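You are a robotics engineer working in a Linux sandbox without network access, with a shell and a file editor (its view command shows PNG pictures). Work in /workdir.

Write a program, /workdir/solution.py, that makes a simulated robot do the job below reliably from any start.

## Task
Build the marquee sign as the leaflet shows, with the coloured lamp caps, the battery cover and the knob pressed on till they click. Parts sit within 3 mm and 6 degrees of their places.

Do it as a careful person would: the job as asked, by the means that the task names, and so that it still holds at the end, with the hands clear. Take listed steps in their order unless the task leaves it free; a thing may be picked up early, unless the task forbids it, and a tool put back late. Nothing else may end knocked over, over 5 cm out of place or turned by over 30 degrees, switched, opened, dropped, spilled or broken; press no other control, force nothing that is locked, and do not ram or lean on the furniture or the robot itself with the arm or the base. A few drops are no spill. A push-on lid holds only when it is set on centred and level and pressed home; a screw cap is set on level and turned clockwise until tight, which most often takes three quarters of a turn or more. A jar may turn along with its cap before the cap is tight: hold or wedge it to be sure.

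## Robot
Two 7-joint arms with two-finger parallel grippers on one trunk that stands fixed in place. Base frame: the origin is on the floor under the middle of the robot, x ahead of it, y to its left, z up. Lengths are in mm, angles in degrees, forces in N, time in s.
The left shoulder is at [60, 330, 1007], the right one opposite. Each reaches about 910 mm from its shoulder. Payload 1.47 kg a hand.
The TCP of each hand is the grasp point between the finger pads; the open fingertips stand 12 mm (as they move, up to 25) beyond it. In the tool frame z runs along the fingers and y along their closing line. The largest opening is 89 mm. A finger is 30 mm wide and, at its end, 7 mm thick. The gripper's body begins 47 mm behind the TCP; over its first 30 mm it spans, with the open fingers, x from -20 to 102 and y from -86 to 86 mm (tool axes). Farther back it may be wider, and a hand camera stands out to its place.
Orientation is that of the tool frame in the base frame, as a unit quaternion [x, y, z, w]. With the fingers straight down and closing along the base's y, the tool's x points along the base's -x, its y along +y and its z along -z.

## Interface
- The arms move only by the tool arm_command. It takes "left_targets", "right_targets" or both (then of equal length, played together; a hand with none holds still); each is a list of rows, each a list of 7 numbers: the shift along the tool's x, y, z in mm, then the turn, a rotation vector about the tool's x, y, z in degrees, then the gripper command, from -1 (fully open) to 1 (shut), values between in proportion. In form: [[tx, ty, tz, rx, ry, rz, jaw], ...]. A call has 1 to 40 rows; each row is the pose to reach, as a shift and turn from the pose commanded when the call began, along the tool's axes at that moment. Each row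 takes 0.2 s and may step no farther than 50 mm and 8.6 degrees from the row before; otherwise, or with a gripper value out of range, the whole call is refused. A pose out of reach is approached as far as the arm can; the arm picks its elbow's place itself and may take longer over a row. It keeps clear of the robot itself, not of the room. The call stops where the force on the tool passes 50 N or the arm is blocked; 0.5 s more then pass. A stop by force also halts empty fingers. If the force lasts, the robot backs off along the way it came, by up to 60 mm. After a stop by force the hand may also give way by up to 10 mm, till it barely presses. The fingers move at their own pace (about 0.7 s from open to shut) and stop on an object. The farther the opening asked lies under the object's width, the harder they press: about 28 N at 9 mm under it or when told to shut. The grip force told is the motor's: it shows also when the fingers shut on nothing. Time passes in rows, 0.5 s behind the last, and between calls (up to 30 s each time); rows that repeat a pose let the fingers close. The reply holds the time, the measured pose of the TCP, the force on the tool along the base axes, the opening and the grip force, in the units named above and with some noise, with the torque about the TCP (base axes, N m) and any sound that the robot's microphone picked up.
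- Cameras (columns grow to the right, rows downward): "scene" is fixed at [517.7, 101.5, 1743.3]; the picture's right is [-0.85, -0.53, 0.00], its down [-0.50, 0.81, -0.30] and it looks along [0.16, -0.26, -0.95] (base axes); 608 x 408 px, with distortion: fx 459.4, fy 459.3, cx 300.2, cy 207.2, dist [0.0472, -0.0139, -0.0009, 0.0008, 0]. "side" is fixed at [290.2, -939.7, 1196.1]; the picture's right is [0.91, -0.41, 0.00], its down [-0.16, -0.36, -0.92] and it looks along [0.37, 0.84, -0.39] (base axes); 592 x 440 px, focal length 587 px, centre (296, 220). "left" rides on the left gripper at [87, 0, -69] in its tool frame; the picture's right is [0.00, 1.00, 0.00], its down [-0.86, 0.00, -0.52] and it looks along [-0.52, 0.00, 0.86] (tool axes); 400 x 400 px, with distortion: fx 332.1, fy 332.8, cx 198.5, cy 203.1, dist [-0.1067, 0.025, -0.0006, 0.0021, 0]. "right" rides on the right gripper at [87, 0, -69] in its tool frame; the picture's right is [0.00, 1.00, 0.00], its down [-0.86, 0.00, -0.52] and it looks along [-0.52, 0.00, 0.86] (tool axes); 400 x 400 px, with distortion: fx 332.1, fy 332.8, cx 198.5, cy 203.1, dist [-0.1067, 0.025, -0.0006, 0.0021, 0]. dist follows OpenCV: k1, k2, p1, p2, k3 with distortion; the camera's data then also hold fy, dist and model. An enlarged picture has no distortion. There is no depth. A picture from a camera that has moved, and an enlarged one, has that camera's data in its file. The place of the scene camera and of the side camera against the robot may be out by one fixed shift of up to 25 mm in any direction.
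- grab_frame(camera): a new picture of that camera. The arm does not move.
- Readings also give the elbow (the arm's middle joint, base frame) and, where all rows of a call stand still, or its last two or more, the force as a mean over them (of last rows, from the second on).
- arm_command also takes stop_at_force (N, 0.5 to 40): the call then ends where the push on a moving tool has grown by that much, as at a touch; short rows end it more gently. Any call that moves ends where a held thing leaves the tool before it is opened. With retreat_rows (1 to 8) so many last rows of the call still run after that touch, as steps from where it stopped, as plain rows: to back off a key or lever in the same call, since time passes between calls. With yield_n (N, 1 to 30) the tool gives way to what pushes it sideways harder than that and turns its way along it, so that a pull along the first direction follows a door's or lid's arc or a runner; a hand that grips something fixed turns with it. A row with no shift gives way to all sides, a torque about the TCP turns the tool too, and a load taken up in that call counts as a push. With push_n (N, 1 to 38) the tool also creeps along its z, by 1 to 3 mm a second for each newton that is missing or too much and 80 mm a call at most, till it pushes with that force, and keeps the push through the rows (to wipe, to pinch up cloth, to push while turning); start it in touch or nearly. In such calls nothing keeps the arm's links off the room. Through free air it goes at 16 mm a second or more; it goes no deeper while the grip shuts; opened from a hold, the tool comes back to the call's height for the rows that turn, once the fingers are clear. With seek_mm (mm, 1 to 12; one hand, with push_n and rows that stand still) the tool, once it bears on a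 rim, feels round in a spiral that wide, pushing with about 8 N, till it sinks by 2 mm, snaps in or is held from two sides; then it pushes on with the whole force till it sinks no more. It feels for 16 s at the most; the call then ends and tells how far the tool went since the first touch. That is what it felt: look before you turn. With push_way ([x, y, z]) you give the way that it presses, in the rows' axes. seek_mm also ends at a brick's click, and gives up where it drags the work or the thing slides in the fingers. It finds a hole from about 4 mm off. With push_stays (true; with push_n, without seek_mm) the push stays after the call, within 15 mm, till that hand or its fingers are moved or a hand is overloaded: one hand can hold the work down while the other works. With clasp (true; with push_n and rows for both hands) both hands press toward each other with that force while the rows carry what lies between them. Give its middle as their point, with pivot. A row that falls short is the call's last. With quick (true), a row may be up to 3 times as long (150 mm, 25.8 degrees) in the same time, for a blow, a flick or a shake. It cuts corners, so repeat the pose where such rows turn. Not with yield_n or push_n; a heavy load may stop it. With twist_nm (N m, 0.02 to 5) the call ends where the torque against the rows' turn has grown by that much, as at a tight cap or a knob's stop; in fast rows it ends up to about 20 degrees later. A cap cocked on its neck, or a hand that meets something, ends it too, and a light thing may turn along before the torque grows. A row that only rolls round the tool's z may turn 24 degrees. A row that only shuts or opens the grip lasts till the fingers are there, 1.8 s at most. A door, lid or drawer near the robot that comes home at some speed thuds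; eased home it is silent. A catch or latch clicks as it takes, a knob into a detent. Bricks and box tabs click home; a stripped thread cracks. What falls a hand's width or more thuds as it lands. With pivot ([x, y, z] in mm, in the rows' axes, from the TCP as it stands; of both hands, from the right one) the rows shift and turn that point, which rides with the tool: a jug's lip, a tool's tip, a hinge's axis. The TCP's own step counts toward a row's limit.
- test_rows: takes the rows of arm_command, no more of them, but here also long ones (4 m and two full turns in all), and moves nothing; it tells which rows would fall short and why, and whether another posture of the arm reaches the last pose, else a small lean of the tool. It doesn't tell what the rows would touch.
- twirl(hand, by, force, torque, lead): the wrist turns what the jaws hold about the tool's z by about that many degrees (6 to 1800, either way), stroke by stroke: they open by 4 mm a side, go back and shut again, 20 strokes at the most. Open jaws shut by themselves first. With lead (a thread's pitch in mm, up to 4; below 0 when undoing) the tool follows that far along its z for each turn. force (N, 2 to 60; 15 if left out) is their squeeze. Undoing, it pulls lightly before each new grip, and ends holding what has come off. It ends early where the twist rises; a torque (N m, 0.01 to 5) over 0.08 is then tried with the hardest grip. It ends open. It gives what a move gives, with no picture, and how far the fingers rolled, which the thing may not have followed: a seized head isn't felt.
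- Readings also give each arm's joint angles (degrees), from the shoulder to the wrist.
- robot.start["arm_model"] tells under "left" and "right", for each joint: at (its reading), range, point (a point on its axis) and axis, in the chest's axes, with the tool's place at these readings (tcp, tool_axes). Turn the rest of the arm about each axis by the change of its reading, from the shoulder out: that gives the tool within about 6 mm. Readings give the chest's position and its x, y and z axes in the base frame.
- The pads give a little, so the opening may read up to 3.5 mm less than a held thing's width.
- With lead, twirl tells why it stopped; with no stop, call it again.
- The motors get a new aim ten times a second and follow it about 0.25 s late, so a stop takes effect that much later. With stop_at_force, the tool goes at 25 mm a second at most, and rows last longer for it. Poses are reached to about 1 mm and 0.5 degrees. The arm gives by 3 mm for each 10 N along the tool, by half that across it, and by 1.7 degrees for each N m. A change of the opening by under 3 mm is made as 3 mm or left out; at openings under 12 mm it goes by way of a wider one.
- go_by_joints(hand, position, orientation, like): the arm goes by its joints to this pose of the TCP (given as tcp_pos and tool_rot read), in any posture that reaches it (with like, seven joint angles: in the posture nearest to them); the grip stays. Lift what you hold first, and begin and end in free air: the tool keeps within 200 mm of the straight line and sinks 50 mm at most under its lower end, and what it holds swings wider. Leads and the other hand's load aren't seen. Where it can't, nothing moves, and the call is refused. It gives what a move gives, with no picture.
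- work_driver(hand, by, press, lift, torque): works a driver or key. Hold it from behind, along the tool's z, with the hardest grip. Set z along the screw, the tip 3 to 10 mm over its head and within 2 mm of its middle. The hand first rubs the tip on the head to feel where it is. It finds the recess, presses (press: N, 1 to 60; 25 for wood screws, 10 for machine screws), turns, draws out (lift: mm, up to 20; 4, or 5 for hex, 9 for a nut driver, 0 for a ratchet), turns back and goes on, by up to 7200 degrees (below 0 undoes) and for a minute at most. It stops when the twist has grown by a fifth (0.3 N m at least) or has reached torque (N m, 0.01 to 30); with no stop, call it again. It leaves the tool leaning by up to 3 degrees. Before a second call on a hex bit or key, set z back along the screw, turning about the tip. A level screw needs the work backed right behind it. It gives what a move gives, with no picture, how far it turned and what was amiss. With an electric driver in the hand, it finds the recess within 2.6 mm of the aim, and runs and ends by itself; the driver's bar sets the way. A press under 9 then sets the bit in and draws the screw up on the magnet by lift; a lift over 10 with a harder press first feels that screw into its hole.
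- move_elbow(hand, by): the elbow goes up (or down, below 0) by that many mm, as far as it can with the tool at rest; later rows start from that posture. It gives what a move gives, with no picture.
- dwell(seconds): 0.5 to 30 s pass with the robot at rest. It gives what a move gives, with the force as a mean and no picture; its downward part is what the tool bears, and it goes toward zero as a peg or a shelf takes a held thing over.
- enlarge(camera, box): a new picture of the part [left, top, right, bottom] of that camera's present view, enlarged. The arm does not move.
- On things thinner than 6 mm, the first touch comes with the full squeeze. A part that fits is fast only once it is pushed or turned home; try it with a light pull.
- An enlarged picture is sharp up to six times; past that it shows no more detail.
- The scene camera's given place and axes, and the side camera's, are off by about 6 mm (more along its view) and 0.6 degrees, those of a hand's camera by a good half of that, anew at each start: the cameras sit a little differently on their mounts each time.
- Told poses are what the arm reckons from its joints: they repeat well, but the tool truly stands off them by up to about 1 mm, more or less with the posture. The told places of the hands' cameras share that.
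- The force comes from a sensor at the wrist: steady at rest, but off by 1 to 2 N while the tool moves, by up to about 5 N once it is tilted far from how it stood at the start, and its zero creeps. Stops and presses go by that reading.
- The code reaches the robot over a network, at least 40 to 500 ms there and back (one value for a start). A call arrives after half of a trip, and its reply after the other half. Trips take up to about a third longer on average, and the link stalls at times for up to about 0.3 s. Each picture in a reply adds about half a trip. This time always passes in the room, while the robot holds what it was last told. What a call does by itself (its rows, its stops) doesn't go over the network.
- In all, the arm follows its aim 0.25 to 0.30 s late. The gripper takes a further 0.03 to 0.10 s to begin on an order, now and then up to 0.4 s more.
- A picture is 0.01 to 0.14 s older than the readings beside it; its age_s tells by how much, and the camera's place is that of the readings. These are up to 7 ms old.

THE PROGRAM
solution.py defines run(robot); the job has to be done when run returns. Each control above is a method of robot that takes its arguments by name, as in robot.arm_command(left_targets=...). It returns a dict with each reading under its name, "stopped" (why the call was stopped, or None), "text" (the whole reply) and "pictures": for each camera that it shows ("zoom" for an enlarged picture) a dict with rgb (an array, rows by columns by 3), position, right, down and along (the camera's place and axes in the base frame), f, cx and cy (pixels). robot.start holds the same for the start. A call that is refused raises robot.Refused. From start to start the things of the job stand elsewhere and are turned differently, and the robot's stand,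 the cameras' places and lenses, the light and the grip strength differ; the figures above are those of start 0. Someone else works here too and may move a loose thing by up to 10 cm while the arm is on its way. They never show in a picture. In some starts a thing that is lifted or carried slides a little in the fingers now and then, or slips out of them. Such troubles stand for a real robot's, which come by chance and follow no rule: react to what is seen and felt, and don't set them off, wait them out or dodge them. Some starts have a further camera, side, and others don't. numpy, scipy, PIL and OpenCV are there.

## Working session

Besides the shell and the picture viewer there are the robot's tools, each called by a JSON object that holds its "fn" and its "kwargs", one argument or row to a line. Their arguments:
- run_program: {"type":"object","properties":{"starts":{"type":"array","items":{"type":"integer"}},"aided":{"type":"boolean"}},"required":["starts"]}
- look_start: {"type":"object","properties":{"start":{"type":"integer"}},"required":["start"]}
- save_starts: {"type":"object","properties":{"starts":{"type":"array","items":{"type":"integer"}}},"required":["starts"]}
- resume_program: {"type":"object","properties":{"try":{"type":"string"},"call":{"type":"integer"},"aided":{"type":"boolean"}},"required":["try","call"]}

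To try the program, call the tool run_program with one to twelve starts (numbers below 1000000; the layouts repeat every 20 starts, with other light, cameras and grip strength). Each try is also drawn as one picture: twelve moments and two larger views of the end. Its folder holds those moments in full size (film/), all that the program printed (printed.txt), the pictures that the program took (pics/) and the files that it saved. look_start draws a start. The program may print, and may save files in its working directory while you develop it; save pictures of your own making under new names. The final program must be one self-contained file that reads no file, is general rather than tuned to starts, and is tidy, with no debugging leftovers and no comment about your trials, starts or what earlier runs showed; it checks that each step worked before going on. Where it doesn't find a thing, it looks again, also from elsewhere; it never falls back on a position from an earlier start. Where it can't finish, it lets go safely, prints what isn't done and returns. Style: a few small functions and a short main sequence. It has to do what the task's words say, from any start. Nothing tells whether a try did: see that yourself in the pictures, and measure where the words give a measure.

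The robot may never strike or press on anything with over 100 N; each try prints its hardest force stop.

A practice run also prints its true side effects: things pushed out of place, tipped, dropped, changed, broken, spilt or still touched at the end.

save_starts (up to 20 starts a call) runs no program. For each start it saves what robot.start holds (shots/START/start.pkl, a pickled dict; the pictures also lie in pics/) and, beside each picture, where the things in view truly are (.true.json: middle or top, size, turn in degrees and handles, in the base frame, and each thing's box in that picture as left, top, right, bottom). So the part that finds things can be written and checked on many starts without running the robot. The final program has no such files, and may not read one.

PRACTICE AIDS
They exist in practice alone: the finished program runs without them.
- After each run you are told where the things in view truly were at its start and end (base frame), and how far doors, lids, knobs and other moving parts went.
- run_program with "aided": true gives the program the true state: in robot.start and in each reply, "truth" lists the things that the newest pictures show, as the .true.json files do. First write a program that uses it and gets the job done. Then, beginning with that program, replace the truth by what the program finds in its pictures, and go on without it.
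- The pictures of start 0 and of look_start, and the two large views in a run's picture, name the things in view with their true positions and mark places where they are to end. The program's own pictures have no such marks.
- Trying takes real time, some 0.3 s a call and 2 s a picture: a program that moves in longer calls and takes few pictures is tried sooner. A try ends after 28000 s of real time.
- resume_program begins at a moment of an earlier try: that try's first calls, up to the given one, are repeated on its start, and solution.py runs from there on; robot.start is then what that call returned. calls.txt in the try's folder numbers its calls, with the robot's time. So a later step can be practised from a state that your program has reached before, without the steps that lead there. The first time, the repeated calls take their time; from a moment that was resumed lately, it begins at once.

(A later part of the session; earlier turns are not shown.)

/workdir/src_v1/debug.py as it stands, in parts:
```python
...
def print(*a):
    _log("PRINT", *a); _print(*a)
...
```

```bash
cd /workdir && cat src/debug.py dev.py tile.py; cat src/0*.py
```

```text
# ---- development logging
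import pickle as _pk, time as _time
_S = dict(n=0, truth=[], views=[], t=0, out=[])
def _log(*a):
    _S["out"].append(f"[{_S['n']} {_S['t']:.0f}s] " + " ".join(str(x) for x in a))
def _r(x, d=1): return np.round(np.asarray(x, float), d).tolist()
def _ps(p): return f"{_r(p.p)} yaw {bearing(p.R[:, 0]):.1f} tilt {np.degrees(np.arccos(np.clip(abs(p.R[2, 2]), 0, 1))):.1f}"
def _near(p, d=25):
    return [(t["name"], t["centre"], t["yaw"], t["tilt"]) for t in _S["truth"] if np.hypot(*(np.array(t["centre"]) - p)[:2]) < d and abs(t["centre"][2] - p[2] - 10) < 22]
class _Spy:
    def __init__(s, robot): s._r, s.start, s.Refused = robot, robot.start, robot.Refused
    def __getattr__(s, name):
        def call(**kw):
            r = getattr(s._r, name)(**kw); _S["n"] += 1; _S["t"] = r.get("t", _S["t"])
            if r.get("pictures"): _S["truth"] = r.get("truth", [])
            if r.get("heard"): _log("   heard", r["heard"], r.get("right_contact_force"))
            if r.get("stopped") and "as much as was asked" not in r["stopped"]: _log("   STOPPED", r["stopped"])
            extra = {k: v for k, v in r.items() if not k.startswith(("left_", "right_", "chest", "stopped", "left joints", "right joints")) and k not in ("text", "pictures", "truth", "t", "heard", "taken")}
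            if extra: _log("   extra", extra)
            _S["last"] = r if "t" in r else _S.get("last")
            return r
        return call
def _wrap(owner, name, after):
    f = owner[name] if isinstance(owner, dict) else getattr(owner, name)
    def g(*a, **k):
        try: r = f(*a, **k)
        except Trouble as t:
            _log("  !!", name, t); raise
        after(r, *a, **k); return r
    owner.__setitem__(name, g) if isinstance(owner, dict) else setattr(owner, name, g)
def _view(v, arm, *a, **k):
    _S["views"].append(dict(n=_S["n"], rgb=np.nan_to_num(v.rgb).round().clip(0, 255).astype(np.uint8), nan=np.packbits(np.isnan(v.rgb[..., 0])), cam=(v.pose.p, v.pose.R), f=v.f, c=v.centre, tool=(arm.pose.p, arm.pose.R), w=arm.width, truth=_S["truth"]))
_G = globals()
_wrap(Arm, "look", _view)
_wrap(Arm, "lower", lambda r, a, *x, **k: _log("   lower", r, _r(a.pose.p), _r(a.force), a.width))
_wrap(Arm, "press", lambda r, a, *x, **k: _log("   pressed", r, _r(_S["last"][a.hand + "_joint angles"], 0), "elbow z", _S["last"][a.hand + "_elbow"][2]))
_wrap(_G, "find_board", lambda r, b, *a: _log("board", _ps(b.board)))
_wrap(_G, "calibrate", lambda r, b, a: _log("calib", a.hand, _r(a.mount_error, 2), _ps(b.board)))
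_wrap(_G, "find", lambda r, b, p: _log(p.name, "found", _ps(r), _near(r.p)))
_wrap(_G, "fit", lambda r, v, m, g, *a, **k: __import__("sys")._getframe(2).f_code.co_name != "detect" and _log("   fit", __import__("sys")._getframe(2).f_code.co_name, len(m), _ps(r[0]), f"ag {r[1]:.2f}", "d", _r(r[0].p - g.p), _near(r[0].p, 12) if len(m) == 1 else ""))
_wrap(_G, "set_down", lambda r, b, p, h, s: _log("   seated", _r((b.board * s).step_to(b.arm.pose * h))))
_run, _print = run, print
def print(*a):
    _log("PRINT", *a); _print(*a)
def run(robot):
    _S.update(n=0, truth=[], views=[], t=0, out=[]); t0 = _time.time(); c0 = _time.process_time()
    try: _run(_Spy(robot))
    finally:
        _log(f"wall {_time.time() - t0:.0f} cpu {_time.process_time() - c0:.0f} views {len(_S['views'])}")
        open("log.txt", "w").write("\n".join(_S["out"]) + "\n"); _pk.dump(_S["views"], open("views.pkl", "wb"))
import pickle,sys,types,glob
import numpy as np
np.set_printoptions(precision=2,suppress=True,linewidth=170)
m=types.ModuleType('sol');sys.modules['sol']=m
exec(compile(''.join(open(f).read() for f in sorted(glob.glob('/workdir/src/[0-9]*.py'))),'sol','exec'),m.__dict__)
from sol import *
def mkview(c,e=np.zeros(6)):
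    T=Pose(c['p'],Rotation.from_quat(c['quat']).as_matrix())
    cam=Pose(c['position'],Rotation.from_matrix(np.c_[c['right'],c['down'],c['along']]).as_matrix())
    return View(c,Pose(cam.p+T.R@e[:3],Rotation.from_rotvec(T.R@e[3:],degrees=True).as_matrix()@cam.R))
def draw(v,items,s=2):
    im=cv2.resize(np.nan_to_num(v.rgb[...,::-1],nan=90).clip(0,255).astype(np.uint8),None,fx=s,fy=s,interpolation=cv2.INTER_CUBIC)
    for sh,pose in items:
        for p in v.pixels(pose(sh.rim(pose.inv()(v.pose.p))[0])): cv2.circle(im,tuple(np.round(p*s+(s-1)/2).astype(int).tolist()),1,(0,255,0),-1)
    return im
def views(run):
    out={}
    for d in pickle.load(open(glob.glob(f'/workdir/runs/{run}*/views.pkl')[0],'rb')):
        v=View.__new__(View);v.pose=Pose(*d['cam']);v.f=d['f'];v.centre=d['c'];v.rgb=d['rgb'].astype(np.float32)
        v.rgb[np.unpackbits(d['nan']).reshape(400,400)>0]=np.nan;v.tool=Pose(*d['tool']);v.w=d['w'];v.truth=d['truth'];out[d['n']]=v
    return out
import sys,cv2,numpy as np
def tile(files,cols,out,w=None):
    ims=[cv2.imread(f) if isinstance(f,str) else f for f in files]
    h0,w0=ims[0].shape[:2]
    w=w or w0;h=int(h0*w/w0)
    ims=[cv2.resize(i,(w,h),interpolation=cv2.INTER_AREA) for i in ims]
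    while len(ims)%cols: ims.append(np.zeros_like(ims[0]))
    cv2.imwrite(out,np.vstack([np.hstack(ims[i:i+cols]) for i in range(0,len(ims),cols)]),[1,92])
if __name__=="__main__":
    tile(sys.argv[4:],int(sys.argv[2]),sys.argv[1],int(sys.argv[3]))cat: 'src/0*.py': No such file or directory
```

View /workdir/start0/pics/000_scene.png

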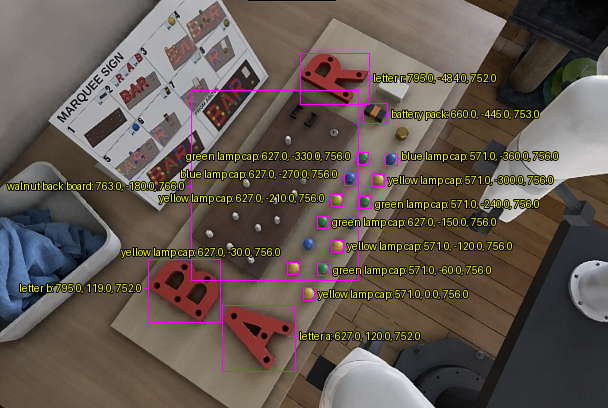

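```bash
cd /workdir && ls runs/009_start0 runs/009_start0/film && cat runs/009_start0/log.txt | cut -c1-200 | head -150
```

```text
runs/009_start0:
calls.txt
film
film.png
log.txt
pics
printed.txt
solution.py
views.pkl

runs/009_start0/film:
00_0s.png
01_25s.png
02_66s.png
03_97s.png
04_121s.png
05_153s.png
06_213s.png
07_266s.png
08_330s.png
09_407s.png
10_558s.png
11_642s.png
[4 8s]    fit find_board 16 [765.6, -183.2, 763.1] yaw -89.8 tilt 0.0 ag 0.94 d [0.2, 1.3, -2.5] 
[4 8s] board [765.6, -183.2, 763.1] yaw -89.8 tilt 0.0
[7 14s]    fit calibrate 13 [766.4, -178.6, 763.1] yaw -89.9 tilt 0.0 ag 0.90 d [0.8, 4.6, 0.0] 
[7 14s]    fit calibrate 13 [766.6, -179.0, 760.9] yaw -89.9 tilt 0.0 ag 0.94 d [0.2, -0.3, -2.2] 
[9 17s]    fit calibrate 13 [765.8, -180.7, 763.1] yaw -89.9 tilt 0.0 ag 0.83 d [0.2, 2.5, 0.0] 
[9 17s]    fit calibrate 13 [765.8, -180.9, 761.5] yaw -89.9 tilt 0.0 ag 0.96 d [-0.0, -0.2, -1.7] 
[11 20s]    fit calibrate 13 [765.5, -179.4, 763.1] yaw -89.9 tilt 0.0 ag 0.73 d [-0.2, 3.8, 0.0] 
[11 20s]    fit calibrate 13 [765.2, -178.9, 760.7] yaw -89.9 tilt 0.0 ag 0.92 d [-0.3, 0.5, -2.4] 
[13 22s]    fit calibrate 13 [763.9, -178.6, 763.1] yaw -90.0 tilt 0.0 ag 0.86 d [-1.7, 4.6, 0.0] 
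[13 22s]    fit calibrate 13 [764.1, -178.4, 761.3] yaw -90.0 tilt 0.0 ag 0.94 d [0.2, 0.2, -1.8] 
[15 24s]    fit calibrate 13 [766.4, -178.9, 763.1] yaw -89.9 tilt 0.0 ag 0.96 d [0.7, 4.3, 0.0] 
[15 24s]    fit calibrate 13 [766.7, -179.2, 761.7] yaw -89.9 tilt 0.0 ag 0.97 d [0.4, -0.2, -1.4] 
[15 24s] calib left [1.74, 0.31, -2.3, -0.29, 0.21, -0.1] [763.6, -180.7, 763.4] yaw -89.8 tilt 0.0
[19 31s]    fit calibrate 13 [764.6, -184.3, 763.4] yaw -89.8 tilt 0.0 ag 0.95 d [1.0, -3.6, 0.0] 
[19 31s]    fit calibrate 13 [764.6, -184.1, 762.1] yaw -89.8 tilt 0.0 ag 0.96 d [-0.0, 0.3, -1.3] 
[21 33s]    fit calibrate 13 [761.4, -183.6, 763.4] yaw -89.9 tilt 0.0 ag 0.88 d [-2.2, -2.9, 0.0] 
[21 33s]    fit calibrate 13 [761.4, -183.5, 761.9] yaw -89.8 tilt 0.0 ag 0.88 d [-0.0, 0.1, -1.5] 
[23 35s]    fit calibrate 13 [763.9, -184.7, 763.4] yaw -89.8 tilt 0.0 ag 0.88 d [0.4, -4.0, 0.0] 
[23 35s]    fit calibrate 13 [763.4, -184.5, 761.8] yaw -89.8 tilt 0.0 ag 0.91 d [-0.5, 0.2, -1.5] 
[25 38s]    fit calibrate 13 [766.3, -182.4, 763.4] yaw -89.8 tilt 0.0 ag 0.97 d [2.7, -1.7, 0.0] 
[25 38s]    fit calibrate 13 [766.2, -182.2, 762.1] yaw -89.8 tilt 0.0 ag 0.97 d [-0.1, 0.2, -1.3] 
[27 40s]    fit calibrate 13 [763.8, -183.8, 763.4] yaw -89.9 tilt 0.0 ag 0.98 d [0.3, -3.1, 0.0] 
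[27 40s]    fit calibrate 13 [764.1, -183.6, 762.3] yaw -89.9 tilt 0.0 ag 0.99 d [0.3, 0.2, -1.1] 
[27 40s] calib right [-4.33, -0.76, -1.53, -0.32, -0.03, -0.2] [762.7, -179.5, 763.6] yaw -89.6 tilt 0.0
[31 48s] letter R found [794.7, -482.6, 743.6] yaw -89.7 tilt 0.0 [('letter r', [795.0, -484.0, 752.0], -90.0, 0)]
[34 51s]    fit pick 1 [794.6, -482.5, 743.6] yaw -89.5 tilt 0.0 ag 0.94 d [-0.1, 0.0, 0.0] [('letter r', [795.0, -484.0, 752.0], -90.0, 0)]
[36 54s]    lower False [758.5, -446.7, 774.6] [0.2, -0.4, -0.2] 32.8
[40 59s]    fit see_held 1 [728.8, -241.4, 832.4] yaw -89.7 tilt 0.3 ag 0.85 d [0.2, 0.4, 0.0] [('letter r', [729.0, -242.0, 841.0], -90.0, 0)]
[40 59s]    fit carry 16 [762.6, -178.9, 763.6] yaw -89.6 tilt 0.0 ag 1.00 d [-0.1, 0.6, 0.0] 
[42 61s]    fit see_held 1 [762.4, -238.9, 809.5] yaw -89.4 tilt 0.3 ag 0.88 d [-0.1, -0.1, 0.0] [('letter r', [762.0, -240.0, 818.0], -90.0, 0)]
[44 66s]    lower True [726.7, -203.7, 795.2] [0.2, -0.3, -0.2] 24.0
[44 66s]    seated [-0.4, 0.1, 0.4, -0.0, -0.2, 0.1]
[54 84s] letter A found [626.9, 120.5, 743.6] yaw -89.5 tilt 0.0 [('letter a', [627.0, 120.0, 752.0], -90.0, 0)]
[57 87s]    fit pick 1 [619.9, 120.3, 743.6] yaw -98.6 tilt 0.0 ag 0.06 d [-7.0, -0.2, 0.0] []
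[57 87s] PRINT TROUBLE letter A it is no longer where it was seen
[64 97s] letter B found [795.6, 118.5, 743.6] yaw -89.8 tilt 0.0 [('letter b', [795.0, 119.0, 752.0], -90.0, 0)]
[67 100s]    fit pick 1 [795.7, 118.5, 743.6] yaw -89.8 tilt 0.0 ag 1.00 d [0.0, 0.0, 0.0] [('letter b', [795.0, 119.0, 752.0], -90.0, 0)]
[72 105s]    lower False [762.1, 151.6, 776.6] [-0.1, -0.5, -0.3] 32.8
[74 108s]    STOPPED stopped in row 4 (left hand): the held thing left the tool; the commanded pose is now the measured one
[74 108s] PRINT TROUBLE letter B stopped in row 4 (left hand): the held thing left the tool; the commanded pose is now the measured one
[80 112s] yellow cap 1 found [627.1, -32.2, 743.6] yaw 0.0 tilt 0.0 [('yellow lamp cap', [627.0, -30.0, 756.0], -90.0, 0)]
[83 115s]    fit pick 1 [626.5, -31.5, 743.6] yaw 0.0 tilt 0.0 ag 0.72 d [-0.6, 0.7, 0.0] [('yellow lamp cap', [627.0, -30.0, 756.0], -90.0, 0)]
[87 120s]    lower False [625.3, -31.1, 773.8] [-0.4, -0.2, -0.2] 32.4
[91 124s]    fit see_held 1 [783.1, 16.3, 832.6] yaw 10.3 tilt 0.0 ag 0.67 d [0.7, -1.9, 0.0] [('yellow lamp cap', [782.0, 18.0, 845.0], -80.0, 0)]
[91 124s]    fit carry 16 [764.1, -180.9, 763.6] yaw -89.8 tilt 0.0 ag 0.94 d [1.5, -2.0, 0.0] 
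[93 125s]    fit see_held 1 [816.8, 4.8, 808.5] yaw 10.3 tilt 0.1 ag 0.50 d [-0.1, 0.6, 0.0] [('yellow lamp cap', [816.0, 6.0, 820.0], -80.0, 0)]
[96 129s]    lower True [814.3, 6.1, 811.5] [0.0, -0.3, 0.5] 23.6
[96 129s]    seated [-0.3, -0.2, 1.2, 0.1, -0.0, 0.1]
[102 136s]    lower True [817.0, 4.5, 834.1] [-0.1, -0.4, 0.7] 0.0
[106 140s]    heard snap [0.2, -0.3, -0.2]
[107 141s]    pressed None [22.0, 65.0, 3.0, 50.0, -4.0, 34.0, 1.0] elbow z 1083.0
[110 145s] yellow cap 2 found [571.3, -2.2, 743.6] yaw 0.0 tilt 0.0 [('yellow lamp cap', [571.0, 0.0, 756.0], -90.0, 0)]
[113 148s]    fit pick 1 [571.1, -2.0, 743.6] yaw 0.0 tilt 0.0 ag 0.89 d [-0.2, 0.2, 0.0] [('yellow lamp cap', [571.0, 0.0, 756.0], -90.0, 0)]
[116 152s]    lower False [569.6, -1.4, 774.0] [-0.5, -0.3, 0.0] 32.4
[120 156s]    fit see_held 1 [732.5, 20.8, 832.4] yaw 0.3 tilt 0.2 ag 0.75 d [-0.3, -1.5, 0.0] [('yellow lamp cap', [732.0, 23.0, 845.0], -90.0, 0)]
[120 156s]    fit carry 16 [763.9, -180.7, 763.6] yaw -89.8 tilt 0.0 ag 0.79 d [-0.2, 0.2, 0.0] 
[122 157s]    fit see_held 1 [763.0, 5.8, 809.1] yaw 0.5 tilt 0.1 ag 0.70 d [0.2, 0.6, -0.0] [('yellow lamp cap', [762.0, 7.0, 821.0], -90.0, 0)]
[128 164s]    lower True [762.4, 6.6, 811.8] [-0.1, -0.6, 0.4] 23.6
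[128 164s]    seated [0.5, 0.3, 1.2, -0.0, -0.1, -0.1]
[134 171s]    lower True [763.7, 4.4, 834.4] [-0.2, 0.0, 0.4] 0.0
[138 175s]    heard snap [0.5, -0.1, -0.3]
[139 176s]    pressed None [23.0, 51.0, 3.0, 76.0, -5.0, 22.0, 3.0] elbow z 1150.0
[142 179s] yellow cap 3 found [627.1, -212.1, 743.6] yaw 0.0 tilt 0.0 [('yellow lamp cap', [627.0, -210.0, 756.0], -90.0, 0)]
[145 183s]    fit pick 1 [626.6, -211.6, 743.6] yaw 0.0 tilt 0.0 ag 0.75 d [-0.4, 0.5, 0.0] [('yellow lamp cap', [627.0, -210.0, 756.0], -90.0, 0)]
[149 188s]    lower False [625.4, -210.6, 774.0] [-0.2, -0.1, -0.2] 32.8
[153 192s]    fit see_held 1 [760.9, -40.8, 833.0] yaw 10.0 tilt 0.1 ag 0.79 d [0.6, -1.3, -0.0] [('yellow lamp cap', [760.0, -39.0, 845.0], -80.0, 0)]
[153 192s]    fit carry 16 [763.7, -180.7, 763.6] yaw -89.8 tilt 0.0 ag 0.86 d [-0.2, -0.0, 0.0] 
[155 193s]    fit see_held 1 [790.0, -56.3, 810.3] yaw 10.5 tilt 0.1 ag 0.62 d [-1.1, 0.3, 0.0] [('yellow lamp cap', [790.0, -55.0, 823.0], -80.0, 0)]
[161 201s]    lower True [790.3, -55.3, 811.8] [-0.4, -0.3, 0.3] 24.0
[161 201s]    seated [-0.3, -0.3, 1.3, -0.2, 0.1, -0.2]
[166 207s]    lower True [791.3, -57.0, 834.3] [-0.4, -0.2, 0.1] 0.0
[172 213s]    heard snap [0.3, 0.1, -0.4]
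[173 214s]    pressed None [26.0, 67.0, 4.0, 47.0, -5.0, 35.0, 2.0] elbow z 1074.9
[176 218s] yellow cap 4 found [571.0, -121.8, 743.6] yaw 0.0 tilt 0.0 [('yellow lamp cap', [571.0, -120.0, 756.0], -90.0, 0)]
[179 222s]    fit pick 1 [570.7, -121.5, 743.6] yaw 0.0 tilt 0.0 ag 0.78 d [-0.3, 0.3, 0.0] [('yellow lamp cap', [571.0, -120.0, 756.0], -90.0, 0)]
[181 225s]    lower False [569.1, -120.5, 774.6] [-0.2, 0.1, -0.2] 32.8
[185 230s]    fit see_held 1 [679.1, 19.2, 832.7] yaw 10.1 tilt 0.3 ag 0.77 d [0.1, -0.6, 0.0] [('yellow lamp cap', [678.0, 21.0, 845.0], -80.0, 0)]
[185 230s]    fit carry 16 [764.1, -180.1, 763.6] yaw -89.7 tilt 0.0 ag 0.76 d [0.4, 0.6, 0.0] 
[187 231s]    fit see_held 1 [708.6, 3.4, 808.4] yaw 10.1 tilt 0.3 ag 0.71 d [-0.3, -0.6, 0.0] [('yellow lamp cap', [708.0, 5.0, 821.0], -80.0, 0)]
[190 236s]    lower True [708.8, 7.1, 817.3] [-0.1, -0.6, -0.5] 24.0
[193 241s]    lower True [709.0, 6.9, 812.3] [-1.0, -1.3, 0.2] 24.0
[193 241s]    seated [0.2, -0.6, 1.2, -0.2, 0.2, -0.2]
[198 248s]    lower True [710.6, 5.0, 834.2] [-0.3, -0.3, 0.6] 0.0
[202 252s]    heard snap [0.4, -0.2, -0.4]
[203 253s]    pressed None [24.0, 42.0, 3.0, 92.0, -6.0, 15.0, 4.0] elbow z 1190.9
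[206 257s] yellow cap 5 found [571.0, -301.9, 743.6] yaw 0.0 tilt 0.0 [('yellow lamp cap', [571.0, -300.0, 756.0], -90.0, 0)]
[209 259s]    fit pick 1 [570.6, -301.6, 743.6] yaw 0.0 tilt 0.0 ag 0.92 d [-0.4, 0.4, 0.0] [('yellow lamp cap', [571.0, -300.0, 756.0], -90.0, 0)]
[212 264s]    lower False [570.1, -299.5, 773.9] [-0.2, 0.0, 0.0] 32.8
[216 269s]    fit see_held 1 [705.7, -44.0, 833.9] yaw 20.1 tilt 0.3 ag 0.96 d [0.8, -1.7, -0.0] [('yellow lamp cap', [705.0, -42.0, 846.0], -70.0, 0)]
[216 269s]    fit carry 16 [764.0, -180.6, 763.6] yaw -89.8 tilt 0.0 ag 0.73 d [-0.1, -0.5, 0.0] 
[218 270s]    fit see_held 1 [735.4, -60.9, 810.1] yaw 20.1 tilt 0.4 ag 0.75 d [-0.4, 0.6, -0.0] [('yellow lamp cap', [735.0, -59.0, 822.0], -70.0, 0)]
[223 276s]    lower True [734.1, -59.1, 812.0] [-0.3, -0.2, 0.6] 24.0
[223 276s]    seated [0.2, -0.2, 1.7, 0.1, 0.0, 0.1]
[228 282s]    lower True [736.3, -61.4, 834.4] [-0.6, -0.1, 0.9] 0.0
[234 288s]    heard snap [0.7, -0.1, -0.6]
[235 289s]    pressed None [27.0, 53.0, 4.0, 73.0, -6.0, 24.0, 4.0] elbow z 1143.0
[238 292s] green cap 1 found [627.1, -151.4, 743.6] yaw 0.0 tilt 0.0 [('green lamp cap', [627.0, -150.0, 756.0], -90.0, 0)]
[243 302s]    fit pick 1 [626.2, -150.8, 743.6] yaw 0.0 tilt 0.0 ag 0.75 d [-0.9, 0.5, 0.0] [('green lamp cap', [627.0, -150.0, 756.0], -90.0, 0)]
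[247 307s]    lower False [624.4, -151.0, 774.1] [0.2, 0.1, -0.6] 32.8
[251 311s]    fit see_held 1 [781.0, -137.5, 831.8] yaw -9.8 tilt 0.1 ag 0.83 d [1.8, 0.1, -0.0] [('green lamp cap', [781.0, -138.0, 845.0], -100.0, 0)]
[251 311s]    fit carry 16 [763.1, -179.5, 763.6] yaw -89.7 tilt 0.0 ag 0.71 d [-0.9, 1.0, 0.0] 
[253 312s]    fit see_held 1 [812.5, -130.1, 809.0] yaw -9.8 tilt 0.0 ag 0.96 d [-0.7, 0.5, 0.0] [('green lamp cap', [812.0, -130.0, 821.0], -100.0, 0)]
[259 318s]    lower True [810.2, -131.7, 811.8] [0.2, 0.1, 0.1] 23.6
[259 318s]    seated [0.1, 0.3, 1.1, -0.1, 0.1, -0.1]
[264 325s]    lower True [813.2, -131.0, 834.3] [0.2, -0.1, 0.3] 0.0
[270 331s]    heard snap [-2.6, -0.8, 24.7]
[271 332s]    pressed None [16.0, 52.0, -2.0, 74.0, 3.0, 23.0, -2.0] elbow z 1147.1
[274 335s] green cap 2 found [570.8, -60.5, 743.6] yaw 0.0 tilt 0.0 [('green lamp cap', [571.0, -60.0, 756.0], -90.0, 0)]
[277 338s]    fit pick 1 [570.2, -61.0, 743.6] yaw 0.0 tilt 0.0 ag 0.86 d [-0.6, -0.5, 0.0] [('green lamp cap', [571.0, -60.0, 756.0], -90.0, 0)]
[279 341s]    lower False [568.6, -61.4, 774.3] [0.1, 0.0, -0.2] 32.8
[283 345s]    fit see_held 1 [707.2, -142.7, 832.8] yaw -9.8 tilt 0.5 ag 0.75 d [1.3, 0.4, 0.0] [('green lamp cap', [707.0, -143.0, 845.0], -100.0, 1)]
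[283 345s]    fit carry 16 [762.5, -179.5, 763.6] yaw -89.8 tilt 0.0 ag 0.69 d [-0.6, -0.0, 0.0] 
[285 346s]    fit see_held 1 [739.1, -131.8, 808.6] yaw -9.8 tilt 0.3 ag 0.79 d [0.1, -0.2, 0.0] [('green lamp cap', [739.0, -132.0, 821.0], -100.0, 1)]
[290 351s]    lower True [736.0, -132.2, 812.5] [0.7, 0.0, 0.6] 24.0
[290 351s]    seated [0.5, 0.2, 1.7, 0.2, 0.4, -0.1]
[296 359s]    lower True [738.7, -131.7, 834.1] [0.2, 0.0, 0.5] 0.0
[300 363s]    heard snap [-2.5, -0.6, 18.7]
[301 364s]    pressed None [17.0, 38.0, -1.0, 98.0, 1.0, 12.0, -1.0] elbow z 1203.9
[304 366s] green cap 3 found [570.7, -240.3, 743.6] yaw 0.0 tilt 0.0 [('green lamp cap', [571.0, -240.0, 756.0], -90.0, 0)]
[307 369s]    fit pick 1 [570.1, -240.6, 743.6] yaw 0.0 tilt 0.0 ag 0.81 d [-0.6, -0.3, 0.0] [('green lamp cap', [571.0, -240.0, 756.0], -90.0, 0)]
[311 374s]    lower False [568.6, -240.8, 773.6] [0.3, 0.0, -0.1] 32.4
[315 378s]    fit see_held 1 [681.2, -114.0, 834.5] yaw 20.3 tilt 0.1 ag 0.88 d [0.7, 0.7, -0.0] [('green lamp cap', [681.0, -114.0, 847.0], -70.0, 0)]
[315 378s]    fit carry 16 [763.1, -178.8, 763.6] yaw -89.6 tilt 0.0 ag 0.69 d [0.6, 0.7, 0.0] 
[317 379s]    fit see_held 1 [709.3, -96.3, 808.3] yaw 20.2 tilt 0.0 ag 0.96 d [0.0, -0.3, -0.0] [('green lamp cap', [709.0, -96.0, 820.0], -70.0, 0)]
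[321 384s]    lower True [708.0, -96.5, 811.4] [0.4, 0.1, 0.0] 23.6
[321 384s]    seated [0.7, 0.1, 1.4, 0.0, -0.0, -0.2]
[327 390s]    lower True [709.6, -95.8, 834.3] [0.3, 0.1, 0.4] 0.0
[331 394s]    heard snap [-2.5, -1.0, 19.8]
[332 396s]    pressed None [19.0, 36.0, 1.0, 103.0, -3.0, 10.0, 2.0] elbow z 1215.0
[335 398s] green cap 4 found [626.5, -331.2, 743.6] yaw 0.0 tilt 0.0 [('green lamp cap', [627.0, -330.0, 756.0], -90.0, 0)]
[338 401s]    fit pick 1 [626.0, -330.5, 743.6] yaw 0.0 tilt 0.0 ag 0.75 d [-0.5, 0.8, 0.0] [('green lamp cap', [627.0, -330.0, 756.0], -90.0, 0)]
[340 404s]    lower False [624.2, -330.0, 774.0] [0.4, 0.2, -0.3] 32.8
[344 408s]    fit see_held 1 [681.0, -182.5, 834.1] yaw 30.3 tilt 0.2 ag 0.76 d [0.9, 1.0, -0.0] [('green lamp cap', [681.0, -183.0, 846.0], -60.0, 0)]
[344 408s]    fit carry 16 [762.8, -178.6, 763.6] yaw -89.6 tilt 0.0 ag 0.77 d [-0.4, 0.2, 0.0] 
[346 410s]    fit see_held 1 [709.4, -167.5, 807.6] yaw 30.3 tilt 0.1 ag 0.76 d [0.1, -1.4, -0.0] [('green lamp cap', [709.0, -167.0, 820.0], -60.0, 0)]
[348 412s]    lower True [707.3, -166.9, 817.3] [0.3, -0.4, -0.1] 24.0
[351 418s]    lower True [707.4, -167.3, 811.7] [0.8, -1.3, 0.0] 24.0
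[351 418s]    seated [0.0, -0.8, 1.2, -0.0, -0.1, -0.1]
[356 424s]    lower True [710.3, -166.1, 834.1] [0.2, 0.1, 0.5] 0.0
[359 427s]    heard snap [-1.9, -0.4, 14.8]
[360 428s]    pressed None [14.0, 32.0, 1.0, 108.0, -2.0, 9.0, 1.0] elbow z 1226.2
[363 431s] blue cap 1 found [626.7, -271.5, 743.6] yaw 0.0 tilt 0.0 [('blue lamp cap', [627.0, -270.0, 756.0], -90.0, 0)]
[366 434s]    fit pick 1 [626.1, -270.7, 743.6] yaw 0.0 tilt 0.0 ag 0.75 d [-0.6, 0.8, 0.0] [('blue lamp cap', [627.0, -270.0, 756.0], -90.0, 0)]
[368 437s]    lower False [624.7, -270.6, 773.8] [0.5, 0.3, -0.2] 32.8
[372 441s]    fit see_held 1 [785.0, -214.7, 833.3] yaw 10.3 tilt 0.3 ag 0.76 d [1.6, -0.2, 0.0] [('blue lamp cap', [784.0, -214.0, 845.0], -80.0, 0)]
[372 441s]    fit carry 16 [762.2, -180.0, 763.6] yaw -89.9 tilt 0.0 ag 0.79 d [-0.6, -1.4, 0.0] 
[374 442s]    fit see_held 1 [814.9, -204.9, 808.7] yaw 10.1 tilt 0.3 ag 0.83 d [-0.3, 0.4, 0.0] [('blue lamp cap', [815.0, -205.0, 821.0], -80.0, 0)]
[376 445s]    lower True [813.4, -205.0, 811.8] [1.1, 0.4, 0.8] 23.6
[376 445s]    seated [0.6, 0.2, 1.3, -0.1, 0.2, 0.0]
[382 452s]    lower True [815.8, -204.5, 834.4] [0.5, 0.4, 0.2] 0.0
```

```bash
cd /workdir && tail -n +175 runs/009_start0/log.txt | cut -c1-200; python3 - <<'E'
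import pickle
s=pickle.load(open('shots/0/start.pkl','rb'))
print(s.keys()); print({k:(v if k!='rgb' else v.shape) for k,v in s['pictures']['scene'].items()})
E
```

```text
[448 527s] blue cap 4 found [570.9, -360.5, 743.6] yaw 0.0 tilt 0.0 [('blue lamp cap', [571.0, -360.0, 756.0], -90.0, 0)]
[451 530s]    fit pick 1 [570.2, -360.5, 743.6] yaw 0.0 tilt 0.0 ag 0.72 d [-0.8, -0.1, 0.0] [('blue lamp cap', [571.0, -360.0, 756.0], -90.0, 0)]
[453 533s]    lower False [568.5, -360.6, 774.6] [0.7, 0.5, 0.0] 32.8
[457 537s]    fit see_held 1 [677.3, -274.6, 832.7] yaw 10.1 tilt 0.2 ag 0.88 d [1.2, 0.1, -0.0] [('blue lamp cap', [677.0, -275.0, 845.0], -80.0, 0)]
[457 537s]    fit carry 16 [761.9, -178.8, 763.6] yaw -89.5 tilt 0.0 ag 0.76 d [-0.6, 0.7, 0.0] 
[459 538s]    fit see_held 1 [709.8, -266.5, 809.4] yaw 10.7 tilt 0.1 ag 0.80 d [-0.3, 0.7, -0.0] [('blue lamp cap', [709.0, -267.0, 821.0], -79.0, 0)]
[463 543s]    lower True [707.3, -267.6, 812.5] [0.7, 0.3, 0.4] 24.0
[463 543s]    seated [0.3, 0.7, 1.4, 0.0, 0.0, -0.3]
[468 549s]    lower True [709.8, -267.5, 834.1] [0.6, 0.2, 0.9] 0.0
[473 554s]    heard snap [-3.3, -0.4, 26.5]
[474 555s]    pressed None [6.0, 30.0, -0.0, 113.0, 2.0, 6.0, -1.0] elbow z 1234.9
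[477 558s] battery pack found [659.9, -444.9, 743.6] yaw 90.4 tilt 0.0 [('battery pack', [660.0, -445.0, 753.0], -90.0, 0)]
[480 562s]    fit pick 1 [659.7, -445.5, 743.6] yaw 90.3 tilt 0.0 ag 0.82 d [-0.2, -0.6, 0.0] [('battery pack', [660.0, -445.0, 753.0], -90.0, 0)]
[486 568s]    lower False [656.9, -445.8, 776.3] [0.7, 0.4, -0.2] 35.2
[490 572s]    fit see_held 1 [761.2, -341.4, 831.1] yaw 90.9 tilt 0.1 ag 1.00 d [0.8, 0.0, -0.0] [('battery pack', [761.0, -341.0, 838.0], -90.0, 3)]
[490 572s]    fit carry 16 [762.2, -179.3, 763.6] yaw -89.7 tilt 0.0 ag 0.54 d [0.3, -0.5, 0.0] 
[493 575s]    fit find_board 16 [762.8, -179.4, 764.0] yaw -89.3 tilt 0.0 ag 0.78 d [-0.2, 5.0, 2.2] 
[493 575s] board [762.8, -179.4, 763.6] yaw -89.3 tilt 0.0
[495 578s]    fit see_held 1 [762.5, -342.4, 831.2] yaw 90.6 tilt 0.3 ag 1.00 d [-0.2, -0.0, -0.0] [('battery pack', [762.0, -342.0, 838.0], -90.0, 3)]
[495 578s]    fit carry 16 [761.7, -179.1, 763.6] yaw -89.5 tilt 0.0 ag 0.49 d [-1.1, 0.3, 0.0] 
[498 581s]    fit find_board 16 [762.9, -179.1, 764.2] yaw -89.3 tilt 0.0 ag 0.78 d [0.5, 5.3, 0.9] 
[498 581s] board [762.9, -179.1, 763.6] yaw -89.3 tilt 0.0
[500 583s]    fit see_held 1 [763.7, -341.5, 831.1] yaw 91.1 tilt 0.3 ag 1.00 d [0.2, 0.0, 0.0] [('battery pack', [764.0, -341.0, 838.0], -89.0, 3)]
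[500 583s]    fit carry 16 [762.1, -178.5, 763.6] yaw -89.7 tilt 0.0 ag 0.47 d [-0.8, 0.6, 0.0] 
[503 587s]    fit find_board 16 [763.1, -179.0, 764.0] yaw -89.3 tilt 0.0 ag 0.78 d [-0.0, 4.9, 1.8] 
[503 587s] board [763.1, -179.0, 763.6] yaw -89.3 tilt 0.0
[503 587s] PRINT TROUBLE battery pack its seat is not to be seen
[505 589s]    heard thud [0.8, 0.3, -0.2]
[508 592s] battery cover found [654.5, -520.1, 743.6] yaw 90.3 tilt 0.0 []
[511 596s]    fit pick 1 [654.9, -520.3, 743.6] yaw 90.3 tilt 0.0 ag 0.92 d [0.4, -0.2, 0.0] []
[514 599s]    lower False [650.4, -520.1, 776.6] [1.0, 0.1, -0.1] 50.8
[518 604s]    fit see_held 1 [763.1, -342.0, 831.5] yaw 90.8 tilt 0.1 ag 0.98 d [0.1, 0.2, -0.0] []
[518 604s]    fit carry 16 [762.1, -179.2, 763.6] yaw -89.7 tilt 0.0 ag 0.87 d [-1.0, -0.2, 0.0] 
[520 605s]    fit see_held 1 [794.8, -342.5, 801.0] yaw 90.3 tilt 0.0 ag 0.98 d [-0.4, 0.1, 0.0] []
[523 610s]    lower True [790.3, -342.1, 797.3] [0.9, 0.2, 0.4] 42.0
[523 610s]    seated [0.2, 0.1, 0.9, 0.0, 0.0, -0.1]
[528 616s]    lower True [795.1, -341.9, 819.9] [0.9, 0.3, 0.7] 0.0
[533 621s]    heard snap [-0.5, 0.1, 21.7]
[534 622s]    pressed None [-0.0, 45.0, -1.0, 90.0, 2.0, 15.0, -1.0] elbow z 1178.1
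[539 627s] knob found [580.1, -430.3, 743.6] yaw 0.0 tilt 0.0 []
[542 630s]    fit pick 1 [579.0, -429.9, 743.6] yaw 0.0 tilt 0.0 ag 0.64 d [-1.1, 0.4, 0.0] []
[544 633s]    lower False [577.2, -429.8, 774.4] [0.9, 0.3, 0.0] 36.4
[547 637s]    STOPPED stopped in row 4 (right hand): the held thing left the tool; the commanded pose is now the measured one
[547 637s] PRINT TROUBLE knob stopped in row 4 (right hand): the held thing left the tool; the commanded pose is now the measured one
[552 642s] wall 1253 cpu 16 views 98
dict_keys(['stopped', 'text', 't', 'left_tcp_pos', 'left_tool_rot', 'left_contact_force', 'left_ft_torque', 'left_grip_width', 'left_grasp_force', 'left_joint angles', 'left_elbow', 'right_tcp_pos', 'right_tool_rot', 'right_contact_force', 'right_ft_torque', 'right_grip_width', 'right_grasp_force', 'right_joint angles', 'right_elbow', 'chest position', 'chest axes', 'pictures', 'arm_model'])
{'position': array([ 517.7,  101.5, 1743.3]), 'right': array([-0.8497, -0.5273,  0.    ]), 'down': array([-0.5024,  0.8095, -0.3038]), 'along': array([ 0.1602, -0.2581, -0.9527]), 'f': 459.4, 'cx': 300.2, 'cy': 207.2, 'fy': 459.3, 'dist': array([ 0.0472, -0.0139, -0.0009,  0.0008,  0.    ]), 'model': 'radial', 'age_s': 0.107, 'rgb': (408, 608, 3)}
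```

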